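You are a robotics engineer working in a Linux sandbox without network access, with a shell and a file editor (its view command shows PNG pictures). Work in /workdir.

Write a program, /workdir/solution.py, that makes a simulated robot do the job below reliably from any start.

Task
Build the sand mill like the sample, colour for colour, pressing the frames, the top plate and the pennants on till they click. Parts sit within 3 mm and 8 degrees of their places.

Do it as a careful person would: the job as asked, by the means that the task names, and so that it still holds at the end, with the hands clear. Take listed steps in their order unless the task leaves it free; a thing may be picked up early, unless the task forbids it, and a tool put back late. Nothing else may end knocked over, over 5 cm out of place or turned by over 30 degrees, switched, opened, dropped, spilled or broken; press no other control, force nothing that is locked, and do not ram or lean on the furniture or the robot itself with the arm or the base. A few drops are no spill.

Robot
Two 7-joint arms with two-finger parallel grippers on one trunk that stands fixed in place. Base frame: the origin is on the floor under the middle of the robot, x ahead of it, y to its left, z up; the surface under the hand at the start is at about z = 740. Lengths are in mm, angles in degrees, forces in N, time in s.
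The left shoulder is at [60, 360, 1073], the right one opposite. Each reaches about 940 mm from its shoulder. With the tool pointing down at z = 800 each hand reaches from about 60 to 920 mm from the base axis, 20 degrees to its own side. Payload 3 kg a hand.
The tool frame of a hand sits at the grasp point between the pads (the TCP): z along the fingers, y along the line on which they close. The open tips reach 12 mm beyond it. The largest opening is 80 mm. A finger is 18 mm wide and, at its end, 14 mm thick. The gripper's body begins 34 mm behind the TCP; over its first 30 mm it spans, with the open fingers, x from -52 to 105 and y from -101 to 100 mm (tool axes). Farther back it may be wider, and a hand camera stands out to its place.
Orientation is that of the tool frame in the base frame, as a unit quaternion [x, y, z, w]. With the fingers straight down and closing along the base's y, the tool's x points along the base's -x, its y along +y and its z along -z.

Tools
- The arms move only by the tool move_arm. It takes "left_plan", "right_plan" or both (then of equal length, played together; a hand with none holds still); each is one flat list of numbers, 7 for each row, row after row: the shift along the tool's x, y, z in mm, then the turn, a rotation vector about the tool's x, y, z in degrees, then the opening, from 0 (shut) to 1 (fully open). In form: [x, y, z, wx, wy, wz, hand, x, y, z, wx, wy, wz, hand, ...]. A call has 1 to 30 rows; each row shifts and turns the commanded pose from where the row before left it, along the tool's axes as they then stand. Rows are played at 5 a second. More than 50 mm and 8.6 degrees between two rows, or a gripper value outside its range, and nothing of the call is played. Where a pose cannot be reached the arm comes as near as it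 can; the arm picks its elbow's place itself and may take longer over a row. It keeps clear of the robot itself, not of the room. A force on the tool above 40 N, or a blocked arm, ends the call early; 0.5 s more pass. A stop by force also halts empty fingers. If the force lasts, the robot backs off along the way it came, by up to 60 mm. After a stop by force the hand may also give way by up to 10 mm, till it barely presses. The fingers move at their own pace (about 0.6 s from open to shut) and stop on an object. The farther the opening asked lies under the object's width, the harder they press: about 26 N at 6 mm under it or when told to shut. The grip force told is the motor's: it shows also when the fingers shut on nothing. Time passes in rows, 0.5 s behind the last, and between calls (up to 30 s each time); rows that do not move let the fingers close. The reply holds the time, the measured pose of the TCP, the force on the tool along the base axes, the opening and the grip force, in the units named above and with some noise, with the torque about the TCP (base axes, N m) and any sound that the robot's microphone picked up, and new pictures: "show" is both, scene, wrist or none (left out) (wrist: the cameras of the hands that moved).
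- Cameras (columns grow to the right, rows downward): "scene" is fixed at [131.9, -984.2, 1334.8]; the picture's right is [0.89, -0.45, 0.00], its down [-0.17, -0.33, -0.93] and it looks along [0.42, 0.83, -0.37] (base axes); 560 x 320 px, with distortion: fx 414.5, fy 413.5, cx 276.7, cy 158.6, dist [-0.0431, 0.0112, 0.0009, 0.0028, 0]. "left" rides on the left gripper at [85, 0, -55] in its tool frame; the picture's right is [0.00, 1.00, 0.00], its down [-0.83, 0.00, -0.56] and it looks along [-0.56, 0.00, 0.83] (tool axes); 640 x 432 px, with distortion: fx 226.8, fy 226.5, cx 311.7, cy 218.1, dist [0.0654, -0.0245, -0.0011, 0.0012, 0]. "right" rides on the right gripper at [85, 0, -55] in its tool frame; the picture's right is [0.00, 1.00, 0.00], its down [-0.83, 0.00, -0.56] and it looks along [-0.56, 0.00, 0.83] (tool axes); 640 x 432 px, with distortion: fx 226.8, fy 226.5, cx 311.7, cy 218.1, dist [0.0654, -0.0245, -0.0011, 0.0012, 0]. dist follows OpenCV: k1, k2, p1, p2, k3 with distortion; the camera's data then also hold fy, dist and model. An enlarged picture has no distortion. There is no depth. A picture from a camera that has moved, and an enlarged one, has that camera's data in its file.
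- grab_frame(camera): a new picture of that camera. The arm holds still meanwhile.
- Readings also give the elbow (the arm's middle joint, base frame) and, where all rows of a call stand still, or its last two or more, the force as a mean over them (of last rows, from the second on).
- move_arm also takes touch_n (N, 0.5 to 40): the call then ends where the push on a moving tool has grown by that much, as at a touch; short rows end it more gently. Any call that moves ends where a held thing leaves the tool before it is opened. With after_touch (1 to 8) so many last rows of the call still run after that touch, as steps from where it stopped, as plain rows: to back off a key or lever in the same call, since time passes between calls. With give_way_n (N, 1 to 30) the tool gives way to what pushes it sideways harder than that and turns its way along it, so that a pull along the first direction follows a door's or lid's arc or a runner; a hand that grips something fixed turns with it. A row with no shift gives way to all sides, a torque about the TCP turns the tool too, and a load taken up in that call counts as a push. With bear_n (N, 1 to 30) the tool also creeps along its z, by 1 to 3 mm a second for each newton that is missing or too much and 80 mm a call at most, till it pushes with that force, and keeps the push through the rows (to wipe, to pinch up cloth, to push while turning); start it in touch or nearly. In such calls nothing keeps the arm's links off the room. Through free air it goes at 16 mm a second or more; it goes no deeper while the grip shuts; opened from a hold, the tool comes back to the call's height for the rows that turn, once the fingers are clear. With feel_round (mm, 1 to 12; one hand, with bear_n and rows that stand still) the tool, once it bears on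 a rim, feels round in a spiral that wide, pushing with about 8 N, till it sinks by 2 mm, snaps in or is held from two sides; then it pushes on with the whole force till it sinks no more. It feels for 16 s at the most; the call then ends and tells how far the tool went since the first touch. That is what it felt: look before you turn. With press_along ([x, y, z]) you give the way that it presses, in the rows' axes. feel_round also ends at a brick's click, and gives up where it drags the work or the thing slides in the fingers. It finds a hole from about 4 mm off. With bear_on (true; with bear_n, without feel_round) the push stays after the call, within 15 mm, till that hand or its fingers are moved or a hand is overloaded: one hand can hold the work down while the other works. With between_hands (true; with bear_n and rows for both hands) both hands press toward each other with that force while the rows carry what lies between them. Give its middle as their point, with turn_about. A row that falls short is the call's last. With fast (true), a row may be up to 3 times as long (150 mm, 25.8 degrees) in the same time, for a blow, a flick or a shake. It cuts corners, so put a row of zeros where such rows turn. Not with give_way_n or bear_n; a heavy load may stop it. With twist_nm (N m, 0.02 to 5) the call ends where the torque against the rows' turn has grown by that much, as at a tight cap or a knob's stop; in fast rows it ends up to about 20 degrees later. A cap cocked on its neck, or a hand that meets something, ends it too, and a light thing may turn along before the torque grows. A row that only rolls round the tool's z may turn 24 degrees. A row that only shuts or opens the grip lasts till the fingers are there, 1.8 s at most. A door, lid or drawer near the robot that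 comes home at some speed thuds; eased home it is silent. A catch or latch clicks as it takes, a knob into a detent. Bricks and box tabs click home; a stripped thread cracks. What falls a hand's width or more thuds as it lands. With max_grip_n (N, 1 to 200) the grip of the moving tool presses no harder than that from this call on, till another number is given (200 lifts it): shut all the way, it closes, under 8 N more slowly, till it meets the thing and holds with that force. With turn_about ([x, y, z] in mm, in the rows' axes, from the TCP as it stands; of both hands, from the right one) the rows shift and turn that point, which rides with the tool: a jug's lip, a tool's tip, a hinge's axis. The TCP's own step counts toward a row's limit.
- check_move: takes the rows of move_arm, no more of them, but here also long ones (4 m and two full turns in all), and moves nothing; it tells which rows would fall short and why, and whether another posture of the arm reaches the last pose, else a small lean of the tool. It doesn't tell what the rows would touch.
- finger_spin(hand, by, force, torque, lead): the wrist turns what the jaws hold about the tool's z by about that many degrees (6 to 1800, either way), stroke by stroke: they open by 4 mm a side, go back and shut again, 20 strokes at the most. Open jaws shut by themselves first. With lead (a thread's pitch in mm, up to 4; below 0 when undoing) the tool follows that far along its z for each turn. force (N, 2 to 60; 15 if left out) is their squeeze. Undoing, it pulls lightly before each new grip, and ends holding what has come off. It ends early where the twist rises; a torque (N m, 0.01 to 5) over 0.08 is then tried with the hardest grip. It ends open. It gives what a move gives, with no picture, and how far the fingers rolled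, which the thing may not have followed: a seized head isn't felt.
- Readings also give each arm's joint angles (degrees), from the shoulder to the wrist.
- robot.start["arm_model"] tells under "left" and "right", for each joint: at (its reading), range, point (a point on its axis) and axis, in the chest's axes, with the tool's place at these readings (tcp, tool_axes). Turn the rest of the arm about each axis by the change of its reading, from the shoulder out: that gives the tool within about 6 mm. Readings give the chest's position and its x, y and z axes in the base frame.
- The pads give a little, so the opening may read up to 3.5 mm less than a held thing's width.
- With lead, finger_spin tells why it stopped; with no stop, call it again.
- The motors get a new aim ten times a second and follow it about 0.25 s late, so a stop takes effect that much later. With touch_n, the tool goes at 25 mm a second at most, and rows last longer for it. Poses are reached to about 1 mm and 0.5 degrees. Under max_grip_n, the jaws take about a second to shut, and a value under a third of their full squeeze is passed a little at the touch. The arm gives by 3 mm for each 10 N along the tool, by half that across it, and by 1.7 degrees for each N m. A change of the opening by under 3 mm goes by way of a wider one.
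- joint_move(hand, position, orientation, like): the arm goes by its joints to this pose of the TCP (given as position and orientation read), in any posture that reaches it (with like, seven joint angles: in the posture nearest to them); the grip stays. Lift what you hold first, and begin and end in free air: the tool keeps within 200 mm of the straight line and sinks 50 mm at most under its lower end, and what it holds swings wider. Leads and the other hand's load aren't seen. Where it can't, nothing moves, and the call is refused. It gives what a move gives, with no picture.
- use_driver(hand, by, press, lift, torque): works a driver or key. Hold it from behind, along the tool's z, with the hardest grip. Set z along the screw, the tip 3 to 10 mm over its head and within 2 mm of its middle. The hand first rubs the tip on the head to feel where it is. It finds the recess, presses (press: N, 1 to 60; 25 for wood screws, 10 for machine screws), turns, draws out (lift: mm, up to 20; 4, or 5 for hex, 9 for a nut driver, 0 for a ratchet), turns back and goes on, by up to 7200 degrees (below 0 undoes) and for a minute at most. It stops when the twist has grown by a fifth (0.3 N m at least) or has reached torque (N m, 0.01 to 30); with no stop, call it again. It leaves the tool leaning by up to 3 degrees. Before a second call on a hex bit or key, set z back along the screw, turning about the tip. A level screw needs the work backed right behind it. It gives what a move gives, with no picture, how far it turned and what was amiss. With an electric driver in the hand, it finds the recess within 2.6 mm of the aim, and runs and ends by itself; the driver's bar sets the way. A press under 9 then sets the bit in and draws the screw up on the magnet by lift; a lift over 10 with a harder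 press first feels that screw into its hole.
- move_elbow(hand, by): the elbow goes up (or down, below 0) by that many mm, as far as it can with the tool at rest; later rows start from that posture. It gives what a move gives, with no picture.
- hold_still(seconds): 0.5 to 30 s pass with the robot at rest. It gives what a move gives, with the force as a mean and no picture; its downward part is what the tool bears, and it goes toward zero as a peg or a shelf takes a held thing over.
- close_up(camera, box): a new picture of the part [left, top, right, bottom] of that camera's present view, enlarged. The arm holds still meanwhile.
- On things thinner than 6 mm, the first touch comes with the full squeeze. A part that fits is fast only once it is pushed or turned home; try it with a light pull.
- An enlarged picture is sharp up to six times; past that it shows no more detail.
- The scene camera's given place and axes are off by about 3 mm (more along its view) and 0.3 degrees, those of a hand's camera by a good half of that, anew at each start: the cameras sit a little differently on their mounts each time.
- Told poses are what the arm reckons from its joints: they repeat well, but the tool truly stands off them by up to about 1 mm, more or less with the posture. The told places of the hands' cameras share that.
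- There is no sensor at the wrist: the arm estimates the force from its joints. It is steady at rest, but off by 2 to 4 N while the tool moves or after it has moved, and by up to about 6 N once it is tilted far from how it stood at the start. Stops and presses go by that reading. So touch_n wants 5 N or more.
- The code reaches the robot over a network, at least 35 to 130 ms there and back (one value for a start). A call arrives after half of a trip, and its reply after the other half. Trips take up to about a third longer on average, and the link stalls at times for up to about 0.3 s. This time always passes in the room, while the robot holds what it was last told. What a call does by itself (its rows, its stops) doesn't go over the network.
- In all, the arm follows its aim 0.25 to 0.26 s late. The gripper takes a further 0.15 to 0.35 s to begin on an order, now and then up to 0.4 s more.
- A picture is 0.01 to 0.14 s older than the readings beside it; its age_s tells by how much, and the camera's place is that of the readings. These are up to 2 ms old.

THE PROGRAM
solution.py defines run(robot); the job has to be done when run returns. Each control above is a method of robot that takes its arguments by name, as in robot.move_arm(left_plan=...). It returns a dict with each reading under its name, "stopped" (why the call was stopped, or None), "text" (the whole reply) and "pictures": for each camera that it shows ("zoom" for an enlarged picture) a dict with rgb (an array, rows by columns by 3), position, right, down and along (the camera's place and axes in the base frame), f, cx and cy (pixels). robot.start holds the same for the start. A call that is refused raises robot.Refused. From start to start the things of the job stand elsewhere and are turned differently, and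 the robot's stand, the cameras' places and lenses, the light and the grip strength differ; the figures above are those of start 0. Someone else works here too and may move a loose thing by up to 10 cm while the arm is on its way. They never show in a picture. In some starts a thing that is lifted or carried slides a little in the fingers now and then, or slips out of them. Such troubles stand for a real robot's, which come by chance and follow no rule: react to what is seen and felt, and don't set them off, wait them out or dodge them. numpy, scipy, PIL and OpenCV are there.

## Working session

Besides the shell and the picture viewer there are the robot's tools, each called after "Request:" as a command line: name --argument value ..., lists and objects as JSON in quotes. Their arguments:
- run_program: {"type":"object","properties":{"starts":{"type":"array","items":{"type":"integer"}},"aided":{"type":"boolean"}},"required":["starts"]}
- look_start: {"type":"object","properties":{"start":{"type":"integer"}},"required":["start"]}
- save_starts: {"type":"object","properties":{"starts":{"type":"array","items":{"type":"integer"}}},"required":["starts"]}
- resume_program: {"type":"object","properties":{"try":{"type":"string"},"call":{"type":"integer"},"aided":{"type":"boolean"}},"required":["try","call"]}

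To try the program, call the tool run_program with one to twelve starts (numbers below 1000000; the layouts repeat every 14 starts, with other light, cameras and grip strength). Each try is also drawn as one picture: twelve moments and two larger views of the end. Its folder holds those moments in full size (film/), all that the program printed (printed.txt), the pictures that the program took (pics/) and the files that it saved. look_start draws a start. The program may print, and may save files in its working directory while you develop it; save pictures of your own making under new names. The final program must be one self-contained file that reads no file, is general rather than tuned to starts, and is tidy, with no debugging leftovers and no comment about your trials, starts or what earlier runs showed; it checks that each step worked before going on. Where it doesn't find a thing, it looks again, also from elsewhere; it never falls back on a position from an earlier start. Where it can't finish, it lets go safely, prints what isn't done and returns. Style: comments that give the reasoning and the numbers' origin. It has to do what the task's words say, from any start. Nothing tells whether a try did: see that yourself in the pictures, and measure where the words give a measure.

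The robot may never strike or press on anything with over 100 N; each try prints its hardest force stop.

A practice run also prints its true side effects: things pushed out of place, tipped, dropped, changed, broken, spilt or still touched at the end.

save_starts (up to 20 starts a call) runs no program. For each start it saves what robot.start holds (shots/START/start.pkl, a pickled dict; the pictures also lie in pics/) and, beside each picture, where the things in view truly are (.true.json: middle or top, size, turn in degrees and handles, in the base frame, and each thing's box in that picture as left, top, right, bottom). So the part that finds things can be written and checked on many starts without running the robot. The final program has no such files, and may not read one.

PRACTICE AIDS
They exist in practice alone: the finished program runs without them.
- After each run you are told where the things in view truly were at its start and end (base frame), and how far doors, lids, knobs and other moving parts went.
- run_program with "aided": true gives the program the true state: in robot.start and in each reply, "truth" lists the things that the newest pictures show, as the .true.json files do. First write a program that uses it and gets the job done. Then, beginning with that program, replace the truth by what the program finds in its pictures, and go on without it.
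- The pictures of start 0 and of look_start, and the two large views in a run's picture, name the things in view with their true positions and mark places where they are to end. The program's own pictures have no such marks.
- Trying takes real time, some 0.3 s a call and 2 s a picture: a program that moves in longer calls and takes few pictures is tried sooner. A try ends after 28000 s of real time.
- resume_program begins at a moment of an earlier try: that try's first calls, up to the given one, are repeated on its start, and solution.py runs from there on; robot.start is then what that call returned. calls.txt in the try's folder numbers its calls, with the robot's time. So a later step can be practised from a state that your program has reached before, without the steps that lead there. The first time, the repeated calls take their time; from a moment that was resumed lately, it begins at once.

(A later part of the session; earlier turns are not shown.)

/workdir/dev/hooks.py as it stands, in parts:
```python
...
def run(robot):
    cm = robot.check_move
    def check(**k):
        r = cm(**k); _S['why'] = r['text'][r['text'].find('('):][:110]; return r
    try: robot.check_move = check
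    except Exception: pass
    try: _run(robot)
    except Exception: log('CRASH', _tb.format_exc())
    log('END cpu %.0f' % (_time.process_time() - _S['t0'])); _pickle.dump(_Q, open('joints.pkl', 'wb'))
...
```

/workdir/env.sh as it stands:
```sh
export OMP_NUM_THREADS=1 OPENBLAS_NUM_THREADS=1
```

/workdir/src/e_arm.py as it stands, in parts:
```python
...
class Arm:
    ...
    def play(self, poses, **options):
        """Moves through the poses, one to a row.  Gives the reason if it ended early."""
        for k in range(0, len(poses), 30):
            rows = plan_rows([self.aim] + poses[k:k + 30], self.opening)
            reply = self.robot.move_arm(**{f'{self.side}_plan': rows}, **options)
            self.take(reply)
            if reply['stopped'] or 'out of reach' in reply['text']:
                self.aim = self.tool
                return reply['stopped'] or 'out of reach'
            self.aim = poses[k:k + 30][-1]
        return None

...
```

Request:
run_program --starts '[300,301,302,303,304,305,306,307,308,309,310,311]'

```text
start 300: the program ran to its end; ended at 744 s after 609 calls; force stops 0; side effects: none; picture: runs/048_start300/film.png
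truly, at the start (base frame, mm): white catch pan middle [630.0, 5.0, 760.0], turned -2.0 degrees; purple pail middle [594.0, -108.0, 766.0], turned -54.0 degrees; yellow mill wheel middle [717.0, 258.0, 770.0], turned -90.0 degrees; pink mill wheel middle [622.0, 261.0, 770.0], turned 5.0 degrees; orange mill wheel middle [757.0, 160.0, 770.0], turned 60.0 degrees; yellow hopper middle [690.0, -202.0, 773.0], turned -90.0 degrees; green sieve middle [689.0, -114.0, 760.0], turned -170.0 degrees; blue frame middle [839.0, 158.0, 781.0], turned -100.0 degrees; red frame middle [858.0, 44.0, 778.0], turned -66.0 degrees; green frame middle [859.0, 279.0, 778.0], turned 180.0 degrees; white top plate middle [630.0, 115.0, 761.0], turned -90.0 degrees; red pennant middle [579.0, 121.0, 770.0], turned 108.0 degrees; red pennant middle [783.0, -38.0, 782.0], turned 126.0 degrees; sample mill middle [793.0, -161.0, 878.0], turned -90.0 degrees; teal mill foot middle [715.0, 29.0, 767.0], turned -90.0 degrees; mill work board middle [717.0, 30.0, 751.0], turned -90.0 degrees
truly, at the end (base frame, mm): white catch pan middle [716.0, 51.0, 765.0], turned -90.0 degrees; purple pail middle [715.0, -14.0, 771.0], turned -65.0 degrees; yellow mill wheel middle [715.0, 51.0, 805.0], turned -90.0 degrees; pink mill wheel middle [716.0, 51.0, 857.0], turned 90.0 degrees; orange mill wheel middle [716.0, 51.0, 909.0], turned 90.0 degrees; yellow hopper middle [716.0, 50.0, 952.0], turned -90.0 degrees; green sieve middle [716.0, 51.0, 974.0], turned -124.0 degrees; blue frame middle [715.0, 50.0, 805.0], turned -90.0 degrees; red frame middle [715.0, 50.0, 857.0], turned -90.0 degrees; green frame middle [715.0, 50.0, 909.0], turned 90.0 degrees; white top plate middle [715.0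, 50.0, 941.0], turned -90.0 degrees; red pennant middle [715.0, -1.0, 973.0], turned -91.0 degrees; red pennant middle [716.0, 87.0, 973.0], turned -91.0 degrees
purple pail: it has moved
The sand mill is built.

start 301: the program ran to its end; ended at 781 s after 594 calls; force stops 0; side effects: none; picture: runs/048_start301/film.png
truly, at the start (base frame, mm): white catch pan middle [736.0, -342.0, 756.0], turned 56.0 degrees; purple pail middle [717.0, 98.0, 754.0], turned 42.0 degrees; yellow mill wheel middle [471.0, 109.0, 770.0], turned 32.0 degrees; pink mill wheel middle [459.0, 14.0, 770.0], turned -45.0 degrees; orange mill wheel middle [522.0, 71.0, 770.0], turned -138.0 degrees; yellow hopper middle [807.0, -256.0, 773.0], turned -45.0 degrees; green sieve middle [735.0, -195.0, 760.0], turned -45.0 degrees; blue frame middle [627.0, 49.0, 781.0], turned -117.0 degrees; red frame middle [740.0, -16.0, 781.0], turned -126.0 degrees; green frame middle [567.0, 185.0, 781.0], turned -176.0 degrees; white top plate middle [527.0, -35.0, 761.0], turned -138.0 degrees; red pennant middle [604.0, -211.0, 770.0], turned 139.0 degrees; red pennant middle [785.0, -61.0, 782.0], turned -92.0 degrees; sample mill middle [852.0, -155.0, 878.0], turned -45.0 degrees; teal mill foot middle [662.0, -75.0, 767.0], turned -45.0 degrees; mill work board middle [663.0, -73.0, 751.0], turned -45.0 degrees
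truly, at the end (base frame, mm): white catch pan middle [647.0, -62.0, 765.0], turned 135.0 degrees; purple pail middle [693.0, -107.0, 771.0], turned 41.0 degrees; yellow mill wheel middle [648.0, -61.0, 805.0], turned -45.0 degrees; pink mill wheel middle [648.0, -62.0, 857.0], turned -45.0 degrees; orange mill wheel middle [647.0, -60.0, 909.0], turned 135.0 degrees; yellow hopper middle [647.0, -60.0, 952.0], turned -45.0 degrees; green sieve middle [647.0, -60.0, 974.0], turned 15.0 degrees; blue frame middle [647.0, -61.0, 805.0], turned 135.0 degrees; red frame middle [647.0, -61.0, 857.0], turned -45.0 degrees; green frame middle [647.0, -61.0, 909.0], turned 135.0 degrees; white top plate middle [647.0, -61.0, 941.0], turned -45.0 degrees; red pennant middle [683.0, -97.0, 973.0], turned -45.0 degrees; red pennant middle [621.0, -35.0, 973.0], turned -45.0 degrees
The sand mill is built.

start 302: the program ran to its end; ended at 873 s after 663 calls; force stops 0; side effects: none; picture: runs/048_start302/film.png
truly, at the start (base frame, mm): white catch pan middle [586.0, 50.0, 759.0], turned 1.0 degrees; purple pail middle [559.0, 11.0, 755.0], turned -100.0 degrees; yellow mill wheel middle [717.0, 308.0, 770.0], turned -90.0 degrees; pink mill wheel middle [642.0, 318.0, 770.0], turned -38.0 degrees; orange mill wheel middle [692.0, 197.0, 770.0], turned -80.0 degrees; yellow hopper middle [710.0, -178.0, 772.0], turned -82.0 degrees; green sieve middle [805.0, 103.0, 760.0], turned 2.0 degrees; blue frame middle [829.0, 7.0, 781.0], turned -5.0 degrees; red frame middle [794.0, 215.0, 781.0], turned 71.0 degrees; green frame middle [817.0, 318.0, 781.0], turned 91.0 degrees; white top plate middle [630.0, 165.0, 761.0], turned -90.0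 degrees; red pennant middle [566.0, 146.0, 770.0], turned -28.0 degrees; red pennant middle [587.0, -143.0, 770.0], turned -36.0 degrees; sample mill middle [793.0, -111.0, 878.0], turned -90.0 degrees; paddle wheel axle middle [675.0, -309.0, 770.0], turned -90.0 degrees; steel weight middle [645.0, -418.0, 757.0], turned -86.0 degrees
truly, at the end (base frame, mm): white catch pan middle [716.0, 101.0, 765.0], turned -90.0 degrees; purple pail middle [716.0, 36.0, 771.0], turned 45.0 degrees; yellow mill wheel middle [715.0, 99.0, 805.0], turned -90.0 degrees; pink mill wheel middle [716.0, 101.0, 857.0], turned -90.0 degrees; orange mill wheel middle [716.0, 101.0, 909.0], turned -90.0 degrees; yellow hopper middle [716.0, 101.0, 952.0], turned -83.0 degrees; green sieve middle [717.0, 102.0, 974.0], turned 62.0 degrees; blue frame middle [716.0, 100.0, 805.0], turned 90.0 degrees; red frame middle [716.0, 100.0, 857.0], turned 90.0 degrees; green frame middle [716.0, 100.0, 909.0], turned 90.0 degrees; white top plate middle [716.0, 100.0, 941.0], turned -90.0 degrees; red pennant middle [716.0, 50.0, 973.0], turned -90.0 degrees; red pennant middle [715.0, 138.0, 973.0], turned -90.0 degrees
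purple pail: out of reach
The sand mill is built.

start 303: the program ran to its end; ended at 737 s after 607 calls; force stops 0; side effects: none; picture: runs/048_start303/film.png
truly, at the start (base frame, mm): white catch pan middle [630.0, -145.0, 760.0], turned -2.0 degrees; purple pail middle [595.0, -222.0, 766.0], turned 47.0 degrees; yellow mill wheel middle [717.0, 108.0, 770.0], turned -90.0 degrees; pink mill wheel middle [625.0, 148.0, 770.0], turned 11.0 degrees; orange mill wheel middle [717.0, 8.0, 770.0], turned -90.0 degrees; yellow hopper middle [642.0, -294.0, 772.0], turned 5.0 degrees; green sieve middle [704.0, -267.0, 760.0], turned 36.0 degrees; blue frame middle [843.0, 3.0, 781.0], turned 107.0 degrees; red frame middle [865.0, -143.0, 776.0], turned -88.0 degrees; green frame middle [805.0, 108.0, 781.0], turned -87.0 degrees; white top plate middle [630.0, -35.0, 761.0], turned -90.0 degrees; red pennant middle [782.0, -198.0, 782.0], turned -17.0 degrees; red pennant middle [595.0, -377.0, 782.0], turned 152.0 degrees; sample mill middle [793.0, -311.0, 878.0], turned -90.0 degrees; teal mill foot middle [715.0, -121.0, 767.0], turned -90.0 degrees; mill work board middle [718.0, -120.0, 751.0], turned -90.0 degrees
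truly, at the end (base frame, mm): white catch pan middle [716.0, -99.0, 765.0], turned 90.0 degrees; purple pail middle [715.0, -164.0, 771.0], turned 47.0 degrees; yellow mill wheel middle [715.0, -100.0, 805.0], turned -90.0 degrees; pink mill wheel middle [715.0, -100.0, 857.0], turned -90.0 degrees; orange mill wheel middle [716.0, -100.0, 909.0], turned -90.0 degrees; yellow hopper middle [715.0, -100.0, 952.0], turned 2.0 degrees; green sieve middle [716.0, -100.0, 974.0], turned 50.0 degrees; blue frame middle [715.0, -100.0, 805.0], turned 90.0 degrees; red frame middle [715.0, -100.0, 857.0], turned 90.0 degrees; green frame middle [715.0, -100.0, 909.0], turned -90.0 degrees; white top plate middle [715.0, -100.0, 941.0], turned -90.0 degrees; red pennant middle [715.0, -151.0, 973.0], turned -91.0 degrees; red pennant middle [715.0, -63.0, 973.0], turned -90.0 degrees
blue frame: it has moved
The sand mill is built.

start 304: the program ran to its end; ended at 712 s after 567 calls; force stops 0; side effects: none; picture: runs/048_start304/film.png
truly, at the start (base frame, mm): white catch pan middle [630.0, 5.0, 760.0], turned -2.0 degrees; purple pail middle [572.0, -86.0, 754.0], turned 22.0 degrees; yellow mill wheel middle [690.0, 294.0, 769.0], turned 82.0 degrees; pink mill wheel middle [634.0, 235.0, 770.0], turned -90.0 degrees; orange mill wheel middle [717.0, 158.0, 770.0], turned -90.0 degrees; yellow hopper middle [690.0, -202.0, 773.0], turned -90.0 degrees; green sieve middle [689.0, -113.0, 760.0], turned -150.0 degrees; blue frame middle [817.0, 122.0, 781.0], turned -59.0 degrees; red frame middle [823.0, 4.0, 781.0], turned -2.0 degrees; green frame middle [854.0, 299.0, 777.0], turned 15.0 degrees; white top plate middle [630.0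, 115.0, 761.0], turned -90.0 degrees; red pennant middle [562.0, -30.0, 770.0], turned -76.0 degrees; red pennant middle [783.0, -53.0, 782.0], turned 143.0 degrees; sample mill middle [793.0, -161.0, 878.0], turned -90.0 degrees; paddle wheel axle middle [675.0, -359.0, 770.0], turned -90.0 degrees; teal mill foot middle [715.0, 29.0, 767.0], turned -90.0 degrees
truly, at the end (base frame, mm): white catch pan middle [717.0, 50.0, 765.0], turned -90.0 degrees; purple pail middle [716.0, -13.0, 771.0], turned 22.0 degrees; yellow mill wheel middle [716.0, 51.0, 805.0], turned 90.0 degrees; pink mill wheel middle [716.0, 51.0, 857.0], turned -90.0 degrees; orange mill wheel middle [716.0, 50.0, 909.0], turned -89.0 degrees; yellow hopper middle [716.0, 51.0, 952.0], turned -91.0 degrees; green sieve middle [717.0, 51.0, 974.0], turned -105.0 degrees; blue frame middle [716.0, 50.0, 805.0], turned -90.0 degrees; red frame middle [716.0, 50.0, 857.0], turned 90.0 degrees; green frame middle [716.0, 50.0, 909.0], turned -90.0 degrees; white top plate middle [716.0, 50.0, 941.0], turned -90.0 degrees; red pennant middle [716.0, -1.0, 973.0], turned -90.0 degrees; red pennant middle [715.0, 87.0, 973.0], turned -91.0 degrees
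The sand mill is built.

start 305: the program ran to its end; ended at 645 s after 548 calls; force stops 0; side effects: none; picture: runs/048_start305/film.png
truly, at the start (base frame, mm): white catch pan middle [605.0, -88.0, 760.0], turned -25.0 degrees; purple pail middle [575.0, -192.0, 754.0], turned -13.0 degrees; yellow mill wheel middle [773.0, 208.0, 770.0], turned -74.0 degrees; pink mill wheel middle [609.0, 209.0, 770.0], turned -140.0 degrees; orange mill wheel middle [717.0, 108.0, 770.0], turned -90.0 degrees; yellow hopper middle [690.0, -252.0, 773.0], turned -90.0 degrees; green sieve middle [682.0, -157.0, 760.0], turned -90.0 degrees; blue frame middle [805.0, 105.0, 781.0], turned -93.0 degrees; red frame middle [854.0, 13.0, 780.0], turned 158.0 degrees; green frame middle [868.0, 195.0, 779.0], turned 100.0 degrees; white top plate middle [601.0, 83.0, 761.0], turned -122.0 degrees; red pennant middle [620.0, -192.0, 782.0], turned -90.0 degrees; red pennant middle [601.0, -262.0, 782.0], turned 57.0 degrees; paddle wheel axle middle [675.0, -409.0, 770.0], turned -90.0 degrees; sample mill middle [793.0, -211.0, 878.0], turned -90.0 degrees; steel weight middle [645.0, -518.0, 757.0], turned -86.0 degrees
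truly, at the end (base frame, mm): white catch pan middle [715.0, 0.0, 765.0], turned -90.0 degrees; purple pail middle [715.0, -64.0, 771.0], turned -57.0 degrees; yellow mill wheel middle [715.0, 0.0, 805.0], turned -90.0 degrees; pink mill wheel middle [715.0, -1.0, 857.0], turned -90.0 degrees; orange mill wheel middle [715.0, -1.0, 909.0], turned -89.0 degrees; yellow hopper middle [715.0, 0.0, 952.0], turned -90.0 degrees; green sieve middle [715.0, 0.0, 974.0], turned -75.0 degrees; blue frame middle [715.0, 0.0, 805.0], turned -90.0 degrees; red frame middle [715.0, 0.0, 857.0], turned 91.0 degrees; green frame middle [715.0, 0.0, 909.0], turned 91.0 degrees; white top plate middle [715.0, 0.0, 941.0], turned -89.0 degrees; red pennant middle [714.0, 37.0, 973.0], turned -89.0 degrees; red pennant middle [716.0, -51.0, 973.0], turned -89.0 degrees
The sand mill is built.

start 306: the program ran to its end; ended at 777 s after 618 calls; force stops 0; side effects: none; picture: runs/048_start306/film.png
truly, at the start (base frame, mm): white catch pan middle [599.0, 62.0, 760.0], turned 13.0 degrees; purple pail middle [601.0, -69.0, 766.0], turned -3.0 degrees; yellow mill wheel middle [717.0, 308.0, 770.0], turned -90.0 degrees; pink mill wheel middle [611.0, 319.0, 770.0], turned -114.0 degrees; orange mill wheel middle [717.0, 208.0, 770.0], turned -90.0 degrees; yellow hopper middle [690.0, -152.0, 773.0], turned -90.0 degrees; green sieve middle [670.0, -79.0, 760.0], turned -3.0 degrees; blue frame middle [802.0, 156.0, 781.0], turned 72.0 degrees; red frame middle [861.0, 58.0, 778.0], turned 107.0 degrees; green frame middle [809.0, 333.0, 781.0], turned 79.0 degrees; white top plate middle [629.0, 201.0, 761.0], turned -6.0 degrees; red pennant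 middle [698.0, -16.0, 782.0], turned 167.0 degrees; red pennant middle [617.0, -228.0, 763.0], turned 140.0 degrees; paddle wheel axle middle [675.0, -309.0, 770.0], turned -90.0 degrees; sample mill middle [793.0, -111.0, 878.0], turned -90.0 degrees; steel weight middle [645.0, -418.0, 757.0], turned -86.0 degrees
truly, at the end (base frame, mm): white catch pan middle [716.0, 100.0, 765.0], turned 90.0 degrees; purple pail middle [716.0, 36.0, 771.0], turned -2.0 degrees; yellow mill wheel middle [716.0, 100.0, 805.0], turned -90.0 degrees; pink mill wheel middle [716.0, 100.0, 857.0], turned -90.0 degrees; orange mill wheel middle [716.0, 100.0, 909.0], turned -89.0 degrees; yellow hopper middle [716.0, 100.0, 952.0], turned -89.0 degrees; green sieve middle [716.0, 100.0, 974.0], turned -2.0 degrees; blue frame middle [716.0, 100.0, 805.0], turned 90.0 degrees; red frame middle [716.0, 100.0, 857.0], turned 90.0 degrees; green frame middle [716.0, 100.0, 909.0], turned 90.0 degrees; white top plate middle [716.0, 100.0, 941.0], turned -90.0 degrees; red pennant middle [715.0, 49.0, 973.0], turned -93.0 degrees; red pennant middle [716.0, 137.0, 973.0], turned -91.0 degrees
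The sand mill is built.

start 307: the program ran to its end; ended at 883 s after 636 calls; force stops 0; side effects: none; picture: runs/048_start307/film.png
truly, at the start (base frame, mm): white catch pan middle [673.0, -35.0, 760.0], turned -56.0 degrees; purple pail middle [654.0, -138.0, 766.0], turned 36.0 degrees; yellow mill wheel middle [767.0, 208.0, 770.0], turned -90.0 degrees; pink mill wheel middle [684.0, 185.0, 770.0], turned -90.0 degrees; orange mill wheel middle [787.0, 115.0, 770.0], turned 106.0 degrees; yellow hopper middle [740.0, -252.0, 773.0], turned -90.0 degrees; green sieve middle [761.0, -139.0, 760.0], turned -93.0 degrees; blue frame middle [894.0, 94.0, 781.0], turned -61.0 degrees; red frame middle [876.0, -71.0, 781.0], turned -116.0 degrees; green frame middle [907.0, 181.0, 779.0], turned 3.0 degrees; white top plate middle [680.0, 65.0, 761.0], turned -90.0 degrees; red pennant middle [614.0, -230.0, 770.0], turned 138.0 degrees; red pennant middle [654.0, -298.0, 782.0], turned -172.0 degrees; sample mill middle [843.0, -211.0, 878.0], turned -90.0 degrees; paddle wheel axle middle [725.0, -409.0, 770.0], turned -90.0 degrees; teal mill foot middle [765.0, -21.0, 767.0], turned -90.0 degrees
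truly, at the end (base frame, mm): white catch pan middle [765.0, 0.0, 765.0], turned -90.0 degrees; purple pail middle [766.0, -64.0, 771.0], turned 37.0 degrees; yellow mill wheel middle [766.0, -2.0, 805.0], turned -90.0 degrees; pink mill wheel middle [765.0, -2.0, 857.0], turned -90.0 degrees; orange mill wheel middle [766.0, -1.0, 909.0], turned 90.0 degrees; yellow hopper middle [765.0, 0.0, 952.0], turned -90.0 degrees; green sieve middle [766.0, 0.0, 974.0], turned -63.0 degrees; blue frame middle [766.0, -1.0, 805.0], turned -90.0 degrees; red frame middle [766.0, -1.0, 857.0], turned 90.0 degrees; green frame middle [766.0, -1.0, 909.0], turned -90.0 degrees; white top plate middle [766.0, -1.0, 941.0], turned -90.0 degrees; red pennant middle [765.0, 36.0, 973.0], turned -91.0 degrees; red pennant middle [766.0, -52.0, 973.0], turned -90.0 degrees
blue frame: stopped in row 7 (right hand): the held thing left the tool; the commanded pose is now the measured one
The sand mill is built.

start 308: the program ran to its end; ended at 788 s after 602 calls; force stops 0; side effects: none; picture: runs/048_start308/film.png
truly, at the start (base frame, mm): white catch pan middle [632.0, 7.0, 758.0], turned 154.0 degrees; purple pail middle [623.0, -82.0, 759.0], turned -141.0 degrees; yellow mill wheel middle [767.0, 258.0, 770.0], turned -90.0 degrees; pink mill wheel middle [678.0, 269.0, 770.0], turned 143.0 degrees; orange mill wheel middle [767.0, 158.0, 770.0], turned -90.0 degrees; yellow hopper middle [740.0, -202.0, 773.0], turned -90.0 degrees; green sieve middle [711.0, -124.0, 760.0], turned -159.0 degrees; blue frame middle [865.0, 148.0, 781.0], turned 100.0 degrees; red frame middle [885.0, 27.0, 781.0], turned 32.0 degrees; green frame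 middle [911.0, 252.0, 777.0], turned 93.0 degrees; white top plate middle [680.0, 115.0, 761.0], turned -90.0 degrees; red pennant middle [618.0, -135.0, 770.0], turned 87.0 degrees; red pennant middle [650.0, -227.0, 782.0], turned -50.0 degrees; sample mill middle [843.0, -161.0, 878.0], turned -90.0 degrees; paddle wheel axle middle [725.0, -359.0, 770.0], turned -90.0 degrees; steel weight middle [695.0, -468.0, 757.0], turned -86.0 degrees
truly, at the end (base frame, mm): white catch pan middle [766.0, 49.0, 765.0], turned -89.0 degrees; purple pail middle [765.0, -15.0, 771.0], turned -56.0 degrees; yellow mill wheel middle [765.0, 49.0, 805.0], turned -90.0 degrees; pink mill wheel middle [765.0, 49.0, 857.0], turned 90.0 degrees; orange mill wheel middle [765.0, 47.0, 909.0], turned -90.0 degrees; yellow hopper middle [765.0, 50.0, 952.0], turned -89.0 degrees; green sieve middle [765.0, 50.0, 974.0], turned -130.0 degrees; blue frame middle [765.0, 49.0, 805.0], turned 90.0 degrees; red frame middle [765.0, 49.0, 857.0], turned 90.0 degrees; green frame middle [765.0, 49.0, 909.0], turned 90.0 degrees; white top plate middle [765.0, 49.0, 941.0], turned 90.0 degrees; red pennant middle [765.0, -1.0, 973.0], turned -90.0 degrees; red pennant middle [765.0, 87.0, 973.0], turned -92.0 degrees
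orange wheel: stopped in row 1 (left hand): the held thing left the tool; the commanded pose is now the measured one
The sand mill is built.

start 309: the program ran to its end; ended at 631 s after 536 calls; force stops 0; side effects: none; picture: runs/048_start309/film.png
truly, at the start (base frame, mm): white catch pan middle [580.0, -147.0, 757.0], turned -99.0 degrees; purple pail middle [648.0, -171.0, 766.0], turned 89.0 degrees; yellow mill wheel middle [717.0, 108.0, 770.0], turned -90.0 degrees; pink mill wheel middle [601.0, 127.0, 770.0], turned 113.0 degrees; orange mill wheel middle [717.0, 8.0, 770.0], turned -90.0 degrees; yellow hopper middle [654.0, -354.0, 772.0], turned -88.0 degrees; green sieve middle [682.0, -257.0, 760.0], turned -90.0 degrees; blue frame middle [843.0, 17.0, 781.0], turned -64.0 degrees; red frame middle [814.0, -153.0, 781.0], turned 103.0 degrees; green frame middle [834.0, 134.0, 781.0], turned -129.0 degrees; white top plate middle [621.0, 16.0, 761.0], turned 31.0 degrees; red pennant middle [589.0, -264.0, 782.0], turned -151.0 degrees; red pennant middle [571.0, -364.0, 770.0], turned 157.0 degrees; sample mill middle [793.0, -311.0, 878.0], turned -90.0 degrees; paddle wheel axle middle [675.0, -509.0, 770.0], turned -90.0 degrees; teal mill foot middle [715.0, -121.0, 767.0], turned -90.0 degrees
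truly, at the end (base frame, mm): white catch pan middle [715.0, -100.0, 765.0], turned -90.0 degrees; purple pail middle [715.0, -163.0, 771.0], turned 92.0 degrees; yellow mill wheel middle [716.0, -100.0, 805.0], turned -90.0 degrees; pink mill wheel middle [716.0, -99.0, 857.0], turned 89.0 degrees; orange mill wheel middle [715.0, -99.0, 909.0], turned -91.0 degrees; yellow hopper middle [716.0, -99.0, 952.0], turned -88.0 degrees; green sieve middle [716.0, -100.0, 974.0], turned -90.0 degrees; blue frame middle [716.0, -99.0, 805.0], turned -90.0 degrees; red frame middle [716.0, -99.0, 857.0], turned 89.0 degrees; green frame middle [716.0, -99.0, 909.0], turned -90.0 degrees; white top plate middle [716.0, -99.0, 941.0], turned -91.0 degrees; red pennant middle [715.0, -150.0, 973.0], turned -91.0 degrees; red pennant middle [716.0, -62.0, 973.0], turned -91.0 degrees
The sand mill is built.

start 310: the program ran to its end; ended at 803 s after 618 calls; force stops 0; side effects: none; picture: runs/048_start310/film.png
truly, at the start (base frame, mm): white catch pan middle [598.0, -43.0, 760.0], turned 38.0 degrees; purple pail middle [566.0, -142.0, 754.0], turned 21.0 degrees; yellow mill wheel middle [717.0, 208.0, 770.0], turned -90.0 degrees; pink mill wheel middle [634.0, 185.0, 770.0], turned -90.0 degrees; orange mill wheel middle [717.0, 108.0, 770.0], turned -90.0 degrees; yellow hopper middle [690.0, -252.0, 773.0], turned -90.0 degrees; green sieve middle [682.0, -157.0, 760.0], turned -90.0 degrees; blue frame middle [844.0, 108.0, 781.0], turned -150.0 degrees; red frame middle [812.0, 0.0, 781.0], turned -90.0 degrees; green frame middle [790.0, 221.0, 781.0], turned -30.0 degrees; white top plate middle [630.0, 65.0, 761.0],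 turned -90.0 degrees; red pennant middle [834.0, -83.0, 782.0], turned -16.0 degrees; red pennant middle [620.0, -255.0, 782.0], turned -90.0 degrees; sample mill middle [793.0, -211.0, 878.0], turned -90.0 degrees; paddle wheel axle middle [675.0, -409.0, 770.0], turned -90.0 degrees; teal mill foot middle [715.0, -21.0, 767.0], turned -90.0 degrees
truly, at the end (base frame, mm): white catch pan middle [716.0, 0.0, 765.0], turned 90.0 degrees; purple pail middle [715.0, -65.0, 771.0], turned 21.0 degrees; yellow mill wheel middle [715.0, 0.0, 805.0], turned -90.0 degrees; pink mill wheel middle [716.0, 0.0, 857.0], turned -90.0 degrees; orange mill wheel middle [716.0, 0.0, 909.0], turned -90.0 degrees; yellow hopper middle [715.0, 0.0, 952.0], turned -90.0 degrees; green sieve middle [715.0, -1.0, 974.0], turned -135.0 degrees; blue frame middle [716.0, 0.0, 805.0], turned 90.0 degrees; red frame middle [716.0, 0.0, 857.0], turned -90.0 degrees; green frame middle [716.0, 0.0, 909.0], turned -90.0 degrees; white top plate middle [716.0, 0.0, 941.0], turned -90.0 degrees; red pennant middle [715.0, -51.0, 973.0], turned -90.0 degrees; red pennant middle [716.0, 37.0, 973.0], turned -91.0 degrees
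The sand mill is built.

start 311: the program ran to its end; ended at 884 s after 671 calls; force stops 0; side effects: none; picture: runs/048_start311/film.png
truly, at the start (base frame, mm): white catch pan middle [585.0, -133.0, 759.0], turned -122.0 degrees; purple pail middle [571.0, 66.0, 754.0], turned -19.0 degrees; yellow mill wheel middle [717.0, 208.0, 770.0], turned -90.0 degrees; pink mill wheel middle [617.0, 243.0, 770.0], turned -45.0 degrees; orange mill wheel middle [717.0, 108.0, 770.0], turned -90.0 degrees; yellow hopper middle [690.0, -252.0, 773.0], turned -90.0 degrees; green sieve middle [701.0, -126.0, 760.0], turned 0.0 degrees; blue frame middle [834.0, 115.0, 781.0], turned -145.0 degrees; red frame middle [861.0, -10.0, 777.0], turned 82.0 degrees; green frame middle [837.0, 226.0, 781.0], turned -75.0 degrees; white top plate middle [630.0, 65.0, 761.0], turned -90.0 degrees; red pennant middle [796.0, -106.0, 782.0], turned 62.0 degrees; red pennant middle [607.0, -249.0, 782.0], turned 9.0 degrees; sample mill middle [793.0, -211.0, 878.0], turned -90.0 degrees; teal mill foot middle [715.0, -21.0, 767.0], turned -90.0 degrees; mill work board middle [718.0, -20.0, 751.0], turned -90.0 degrees
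truly, at the end (base frame, mm): white catch pan middle [714.0, -1.0, 765.0], turned -90.0 degrees; purple pail middle [714.0, -64.0, 771.0], turned 27.0 degrees; yellow mill wheel middle [715.0, -1.0, 805.0], turned -90.0 degrees; pink mill wheel middle [715.0, 0.0, 857.0], turned -91.0 degrees; orange mill wheel middle [715.0, -1.0, 909.0], turned -90.0 degrees; yellow hopper middle [715.0, 0.0, 952.0], turned -90.0 degrees; green sieve middle [715.0, 0.0, 974.0], turned 105.0 degrees; blue frame middle [715.0, 0.0, 805.0], turned 90.0 degrees; red frame middle [715.0, 0.0, 857.0], turned 90.0 degrees; green frame middle [715.0, 0.0, 909.0], turned -90.0 degrees; white top plate middle [715.0, 0.0, 941.0], turned -90.0 degrees; red pennant middle [749.0, -136.0, 757.0], turned -99.0 degrees; red pennant middle [715.0, 37.0, 973.0], turned -91.0 degrees
white pan: it has moved
green frame: the fingers missed it
red pennant: it has moved
red pennant: no grasp is within reach
red pennant: no grasp is within reach
red pennant: no grasp is within reach
red pennant: no grasp is within reach
Not done: the red pennant is not in its place
```

View /workdir/runs/048_start311/film.png

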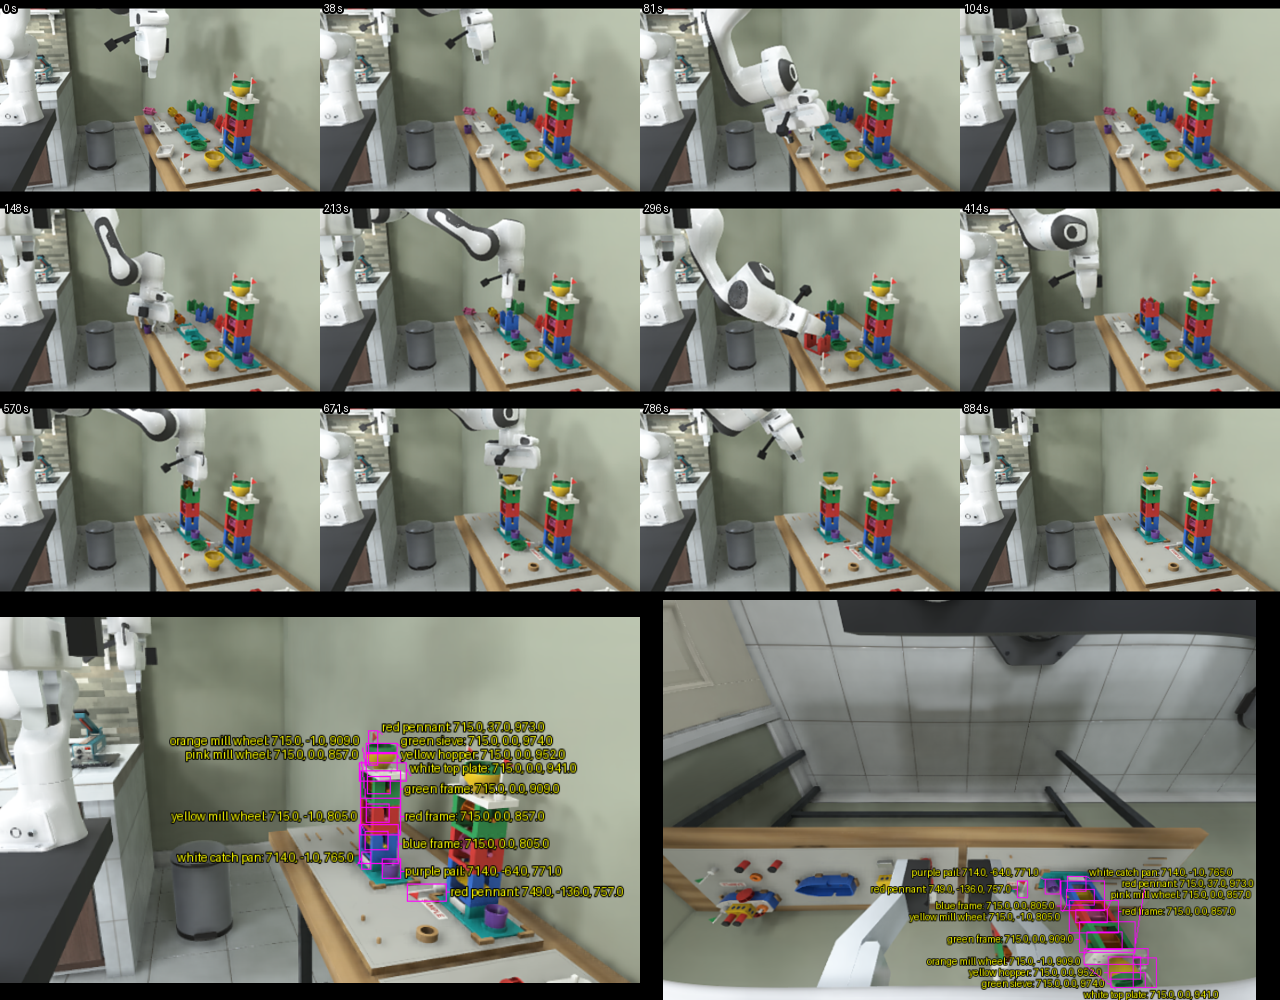

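```bash
cd /workdir && ls runs/048_start311/ runs/048_start311/film; ls runs/048_start311/pics | wc -l; cat runs/048_start311/printed.txt; sed -n 1,6p runs/048_start311/calls.txt | cut -c1-250
```

```text
runs/048_start311/:
calls.txt
film
film.png
pics
printed.txt
solution.py

runs/048_start311/film:
00_0s.png
01_38s.png
02_81s.png
03_104s.png
04_148s.png
05_213s.png
06_296s.png
07_414s.png
08_570s.png
09_671s.png
10_786s.png
11_884s.png
302
white pan: it has moved
green frame: the fingers missed it
red pennant: it has moved
red pennant: no grasp is within reach
red pennant: no grasp is within reach
red pennant: no grasp is within reach
red pennant: no grasp is within reach
Not done: the red pennant is not in its place
1 0.1 s close_up
2 0.2 s close_up
3 0.3 s close_up
4 0.6 s close_up
5 1.3 s close_up
6 2.2 s close_up
```

```bash
cd /workdir && . ./env.sh && cat dev/sheet.py; ls runs/048_start311/pics | head -4; ls runs/048_start311/pics/*.png | wc -l; python3 - <<'EOF'
import cv2, numpy as np, glob
fs = sorted(glob.glob('/workdir/runs/048_start311/film/*.png'))
ims = [cv2.resize(cv2.imread(f)[130:320, 230:480], None, fx=2, fy=2, interpolation=cv2.INTER_CUBIC) for f in fs[3:12]]
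cv2.imwrite('/tmp/show.png', np.vstack([np.hstack(ims[i:i+3]) for i in (0,3,6)]))
EOF
```

```text
import sys, cv2, numpy as np, glob
run=sys.argv[1]; a,b=int(sys.argv[2]),int(sys.argv[3]); w=int(sys.argv[4]) if len(sys.argv)>4 else 260
fs=[f for f in sorted(glob.glob(f'/workdir/runs/{run}/pics/*.png')) if a<=int(f.split('/')[-1].split('_')[0])<=b]
ims=[]
for f in fs:
    im=cv2.imread(f); s=w/max(im.shape[:2]); im=cv2.resize(im,None,fx=s,fy=s,interpolation=cv2.INTER_AREA)
    h=int(w*.69); im=im[:h]; c=np.zeros((h,w,3),np.uint8); c[:im.shape[0],:im.shape[1]]=im[:w,:w]; cv2.putText(c,f.split('/')[-1].split('_')[0],(3,18),0,0.6,(0,255,255),2); ims.append(c)
cols=1560//w
while len(ims)%cols: ims.append(0*ims[0])
cv2.imwrite('/tmp/show.png',np.vstack([np.hstack(ims[i:i+cols]) for i in range(0,len(ims),cols)]))
000_left.json
000_left.png
000_right.json
000_right.png
151
```

View /tmp/show.png

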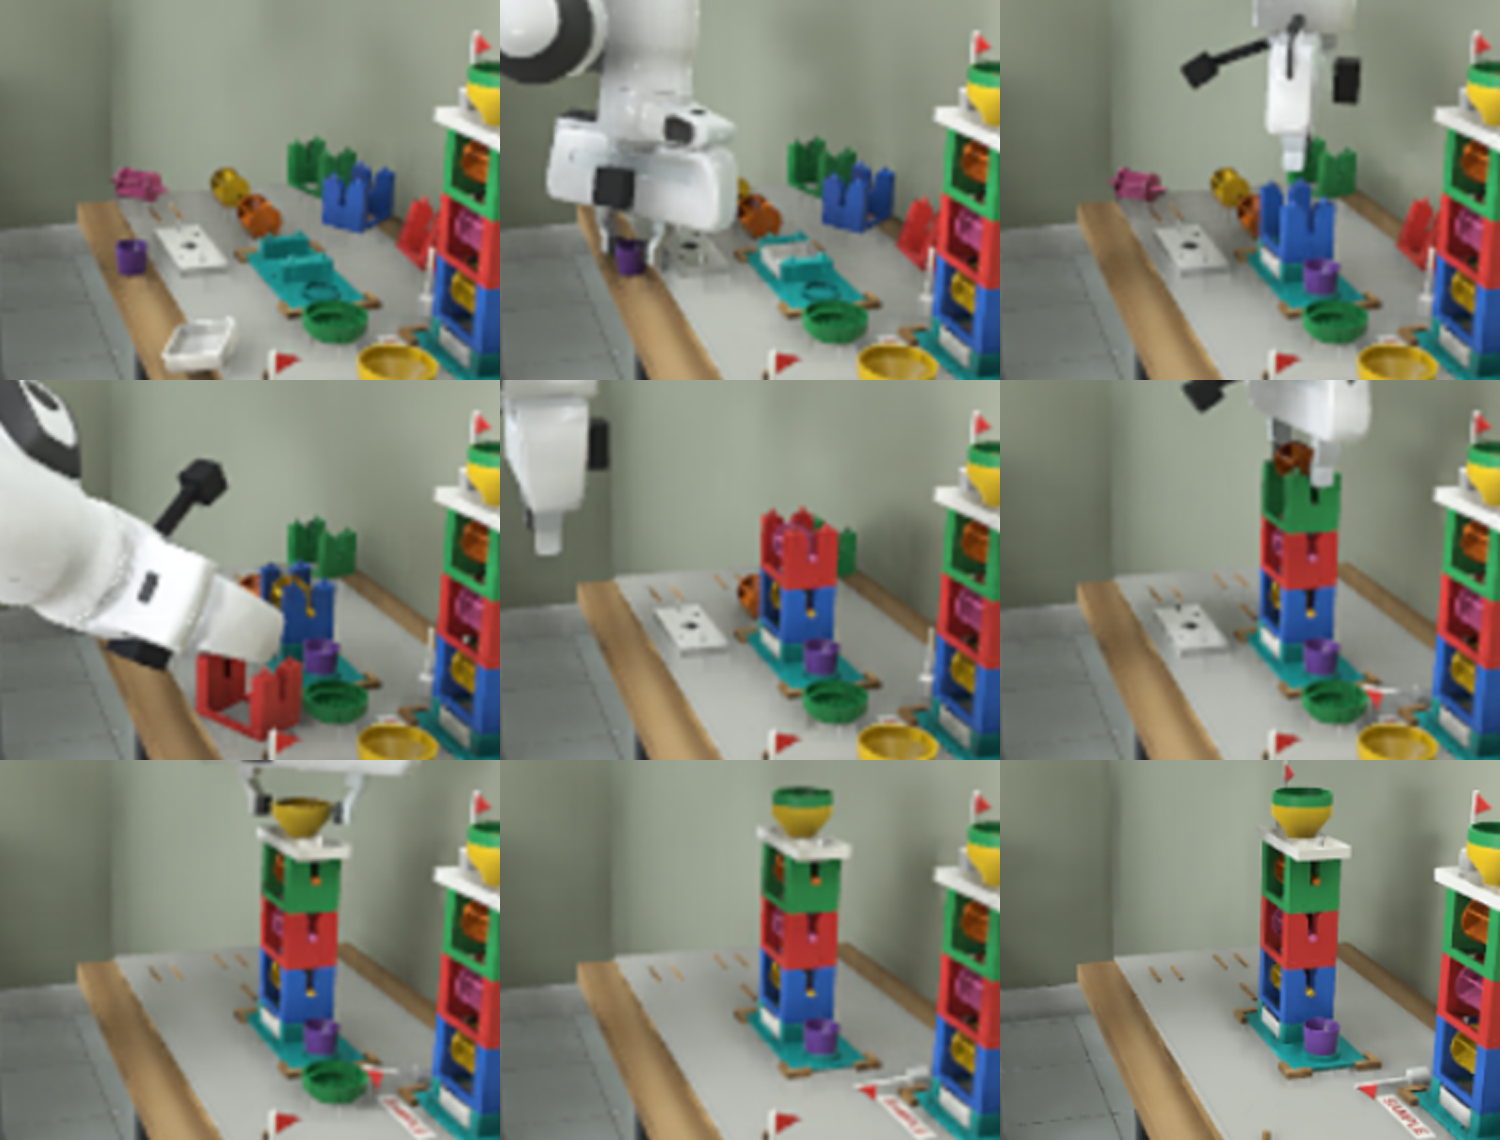

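```bash
cd /workdir && . ./env.sh && awk '$2>400 && $2<575' runs/048_start311/calls.txt | awk '{printf "%s:%s:%s ", $1,$2,$4}' | sed 's/move_arm/m/g; s/close_up/P/g; s/check_move/c/g'; echo; awk '$2<=400 && $4=="close_up"' runs/048_start311/calls.txt | wc -l; awk '$2<=575 && $4=="close_up"' runs/048_start311/calls.txt | wc -l; ls runs/048_start311/pics | sed -n 7,10p
```

```text
305:401.1:m 306:402.3:m 307:403.2:move_elbow 308:404.3:m 309:405.4:m 310:406.2:move_elbow 311:407.4:m 312:408.4:m 313:409.3:move_elbow 314:410.2:m 315:410.4:c 316:414.2:m 317:417.4:m 318:420.6:m 319:421.6:m 320:421.6:P 321:422.9:m 322:426.3:m 323:427.1:m 324:428.4:m 325:430.0:m 326:431.5:m 327:432.9:m 328:434.1:m 329:435.8:m 330:437.5:hold_still 331:438.7:m 332:442.6:m 333:444.1:m 334:444.2:P 335:446.3:m 336:446.4:P 337:446.5:P 338:453.8:P 339:459.5:m 340:459.5:P 341:461.9:m 342:462.0:P 343:462.2:P 344:471.0:m 345:472.0:move_elbow 346:472.9:m 347:474.0:move_elbow 348:474.2:c 349:478.0:m 350:481.0:m 351:481.0:P 352:481.9:m 353:483.8:m 354:484.6:m 355:485.9:m 356:487.3:m 357:487.3:P 358:490.9:m 359:492.2:m 360:492.3:P 361:492.5:P 362:494.6:m 363:495.3:m 364:496.1:m 365:496.9:m 366:497.6:m 367:498.4:m 368:499.1:m 369:499.9:m 370:500.6:m 371:501.4:m 372:502.9:m 373:504.2:m 374:504.2:P 375:504.6:c 376:506.6:m 377:508.1:m 378:508.8:m 379:509.6:m 380:510.4:m 381:511.1:m 382:511.9:m 383:512.6:m 384:513.4:m 385:514.1:m 386:514.9:m 387:516.1:m 388:521.1:c 389:524.7:m 390:526.3:m 391:526.4:P 392:527.4:m 393:529.4:m 394:530.1:m 395:531.7:m 396:533.1:m 397:533.1:P 398:536.7:m 399:539.7:m 400:539.8:P 401:541.9:m 402:542.9:m 403:544.3:m 404:545.6:m 405:545.7:P 406:547.3:c 407:550.8:m 408:552.8:m 409:552.9:P 410:553.8:m 411:555.7:m 412:556.4:m 413:558.3:m 414:559.6:m 415:559.7:P 416:563.2:m 417:564.2:m 418:564.2:P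 419:564.4:P 420:566.7:m 421:567.5:m 422:568.2:m 423:569.0:m 424:569.7:m 425:570.5:m 426:571.2:m 427:572.0:m 428:572.8:m 429:573.5:m 430:574.3:m 
71
92
001_zoom.json
001_zoom.png
002_zoom.json
002_zoom.png
```

```bash
cd /workdir && . ./env.sh && python3 dev/sheet.py 048_start311 71 90 390
```

```text
(no output)
```

View /tmp/show.png

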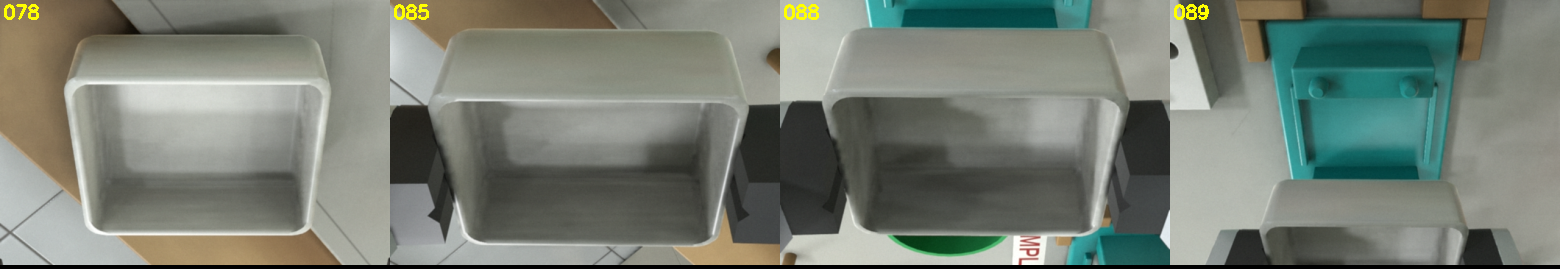

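```bash
cd /workdir && . ./env.sh && python3 dev/sheet.py 048_start311 290 420 390
```

```text
(no output)
```

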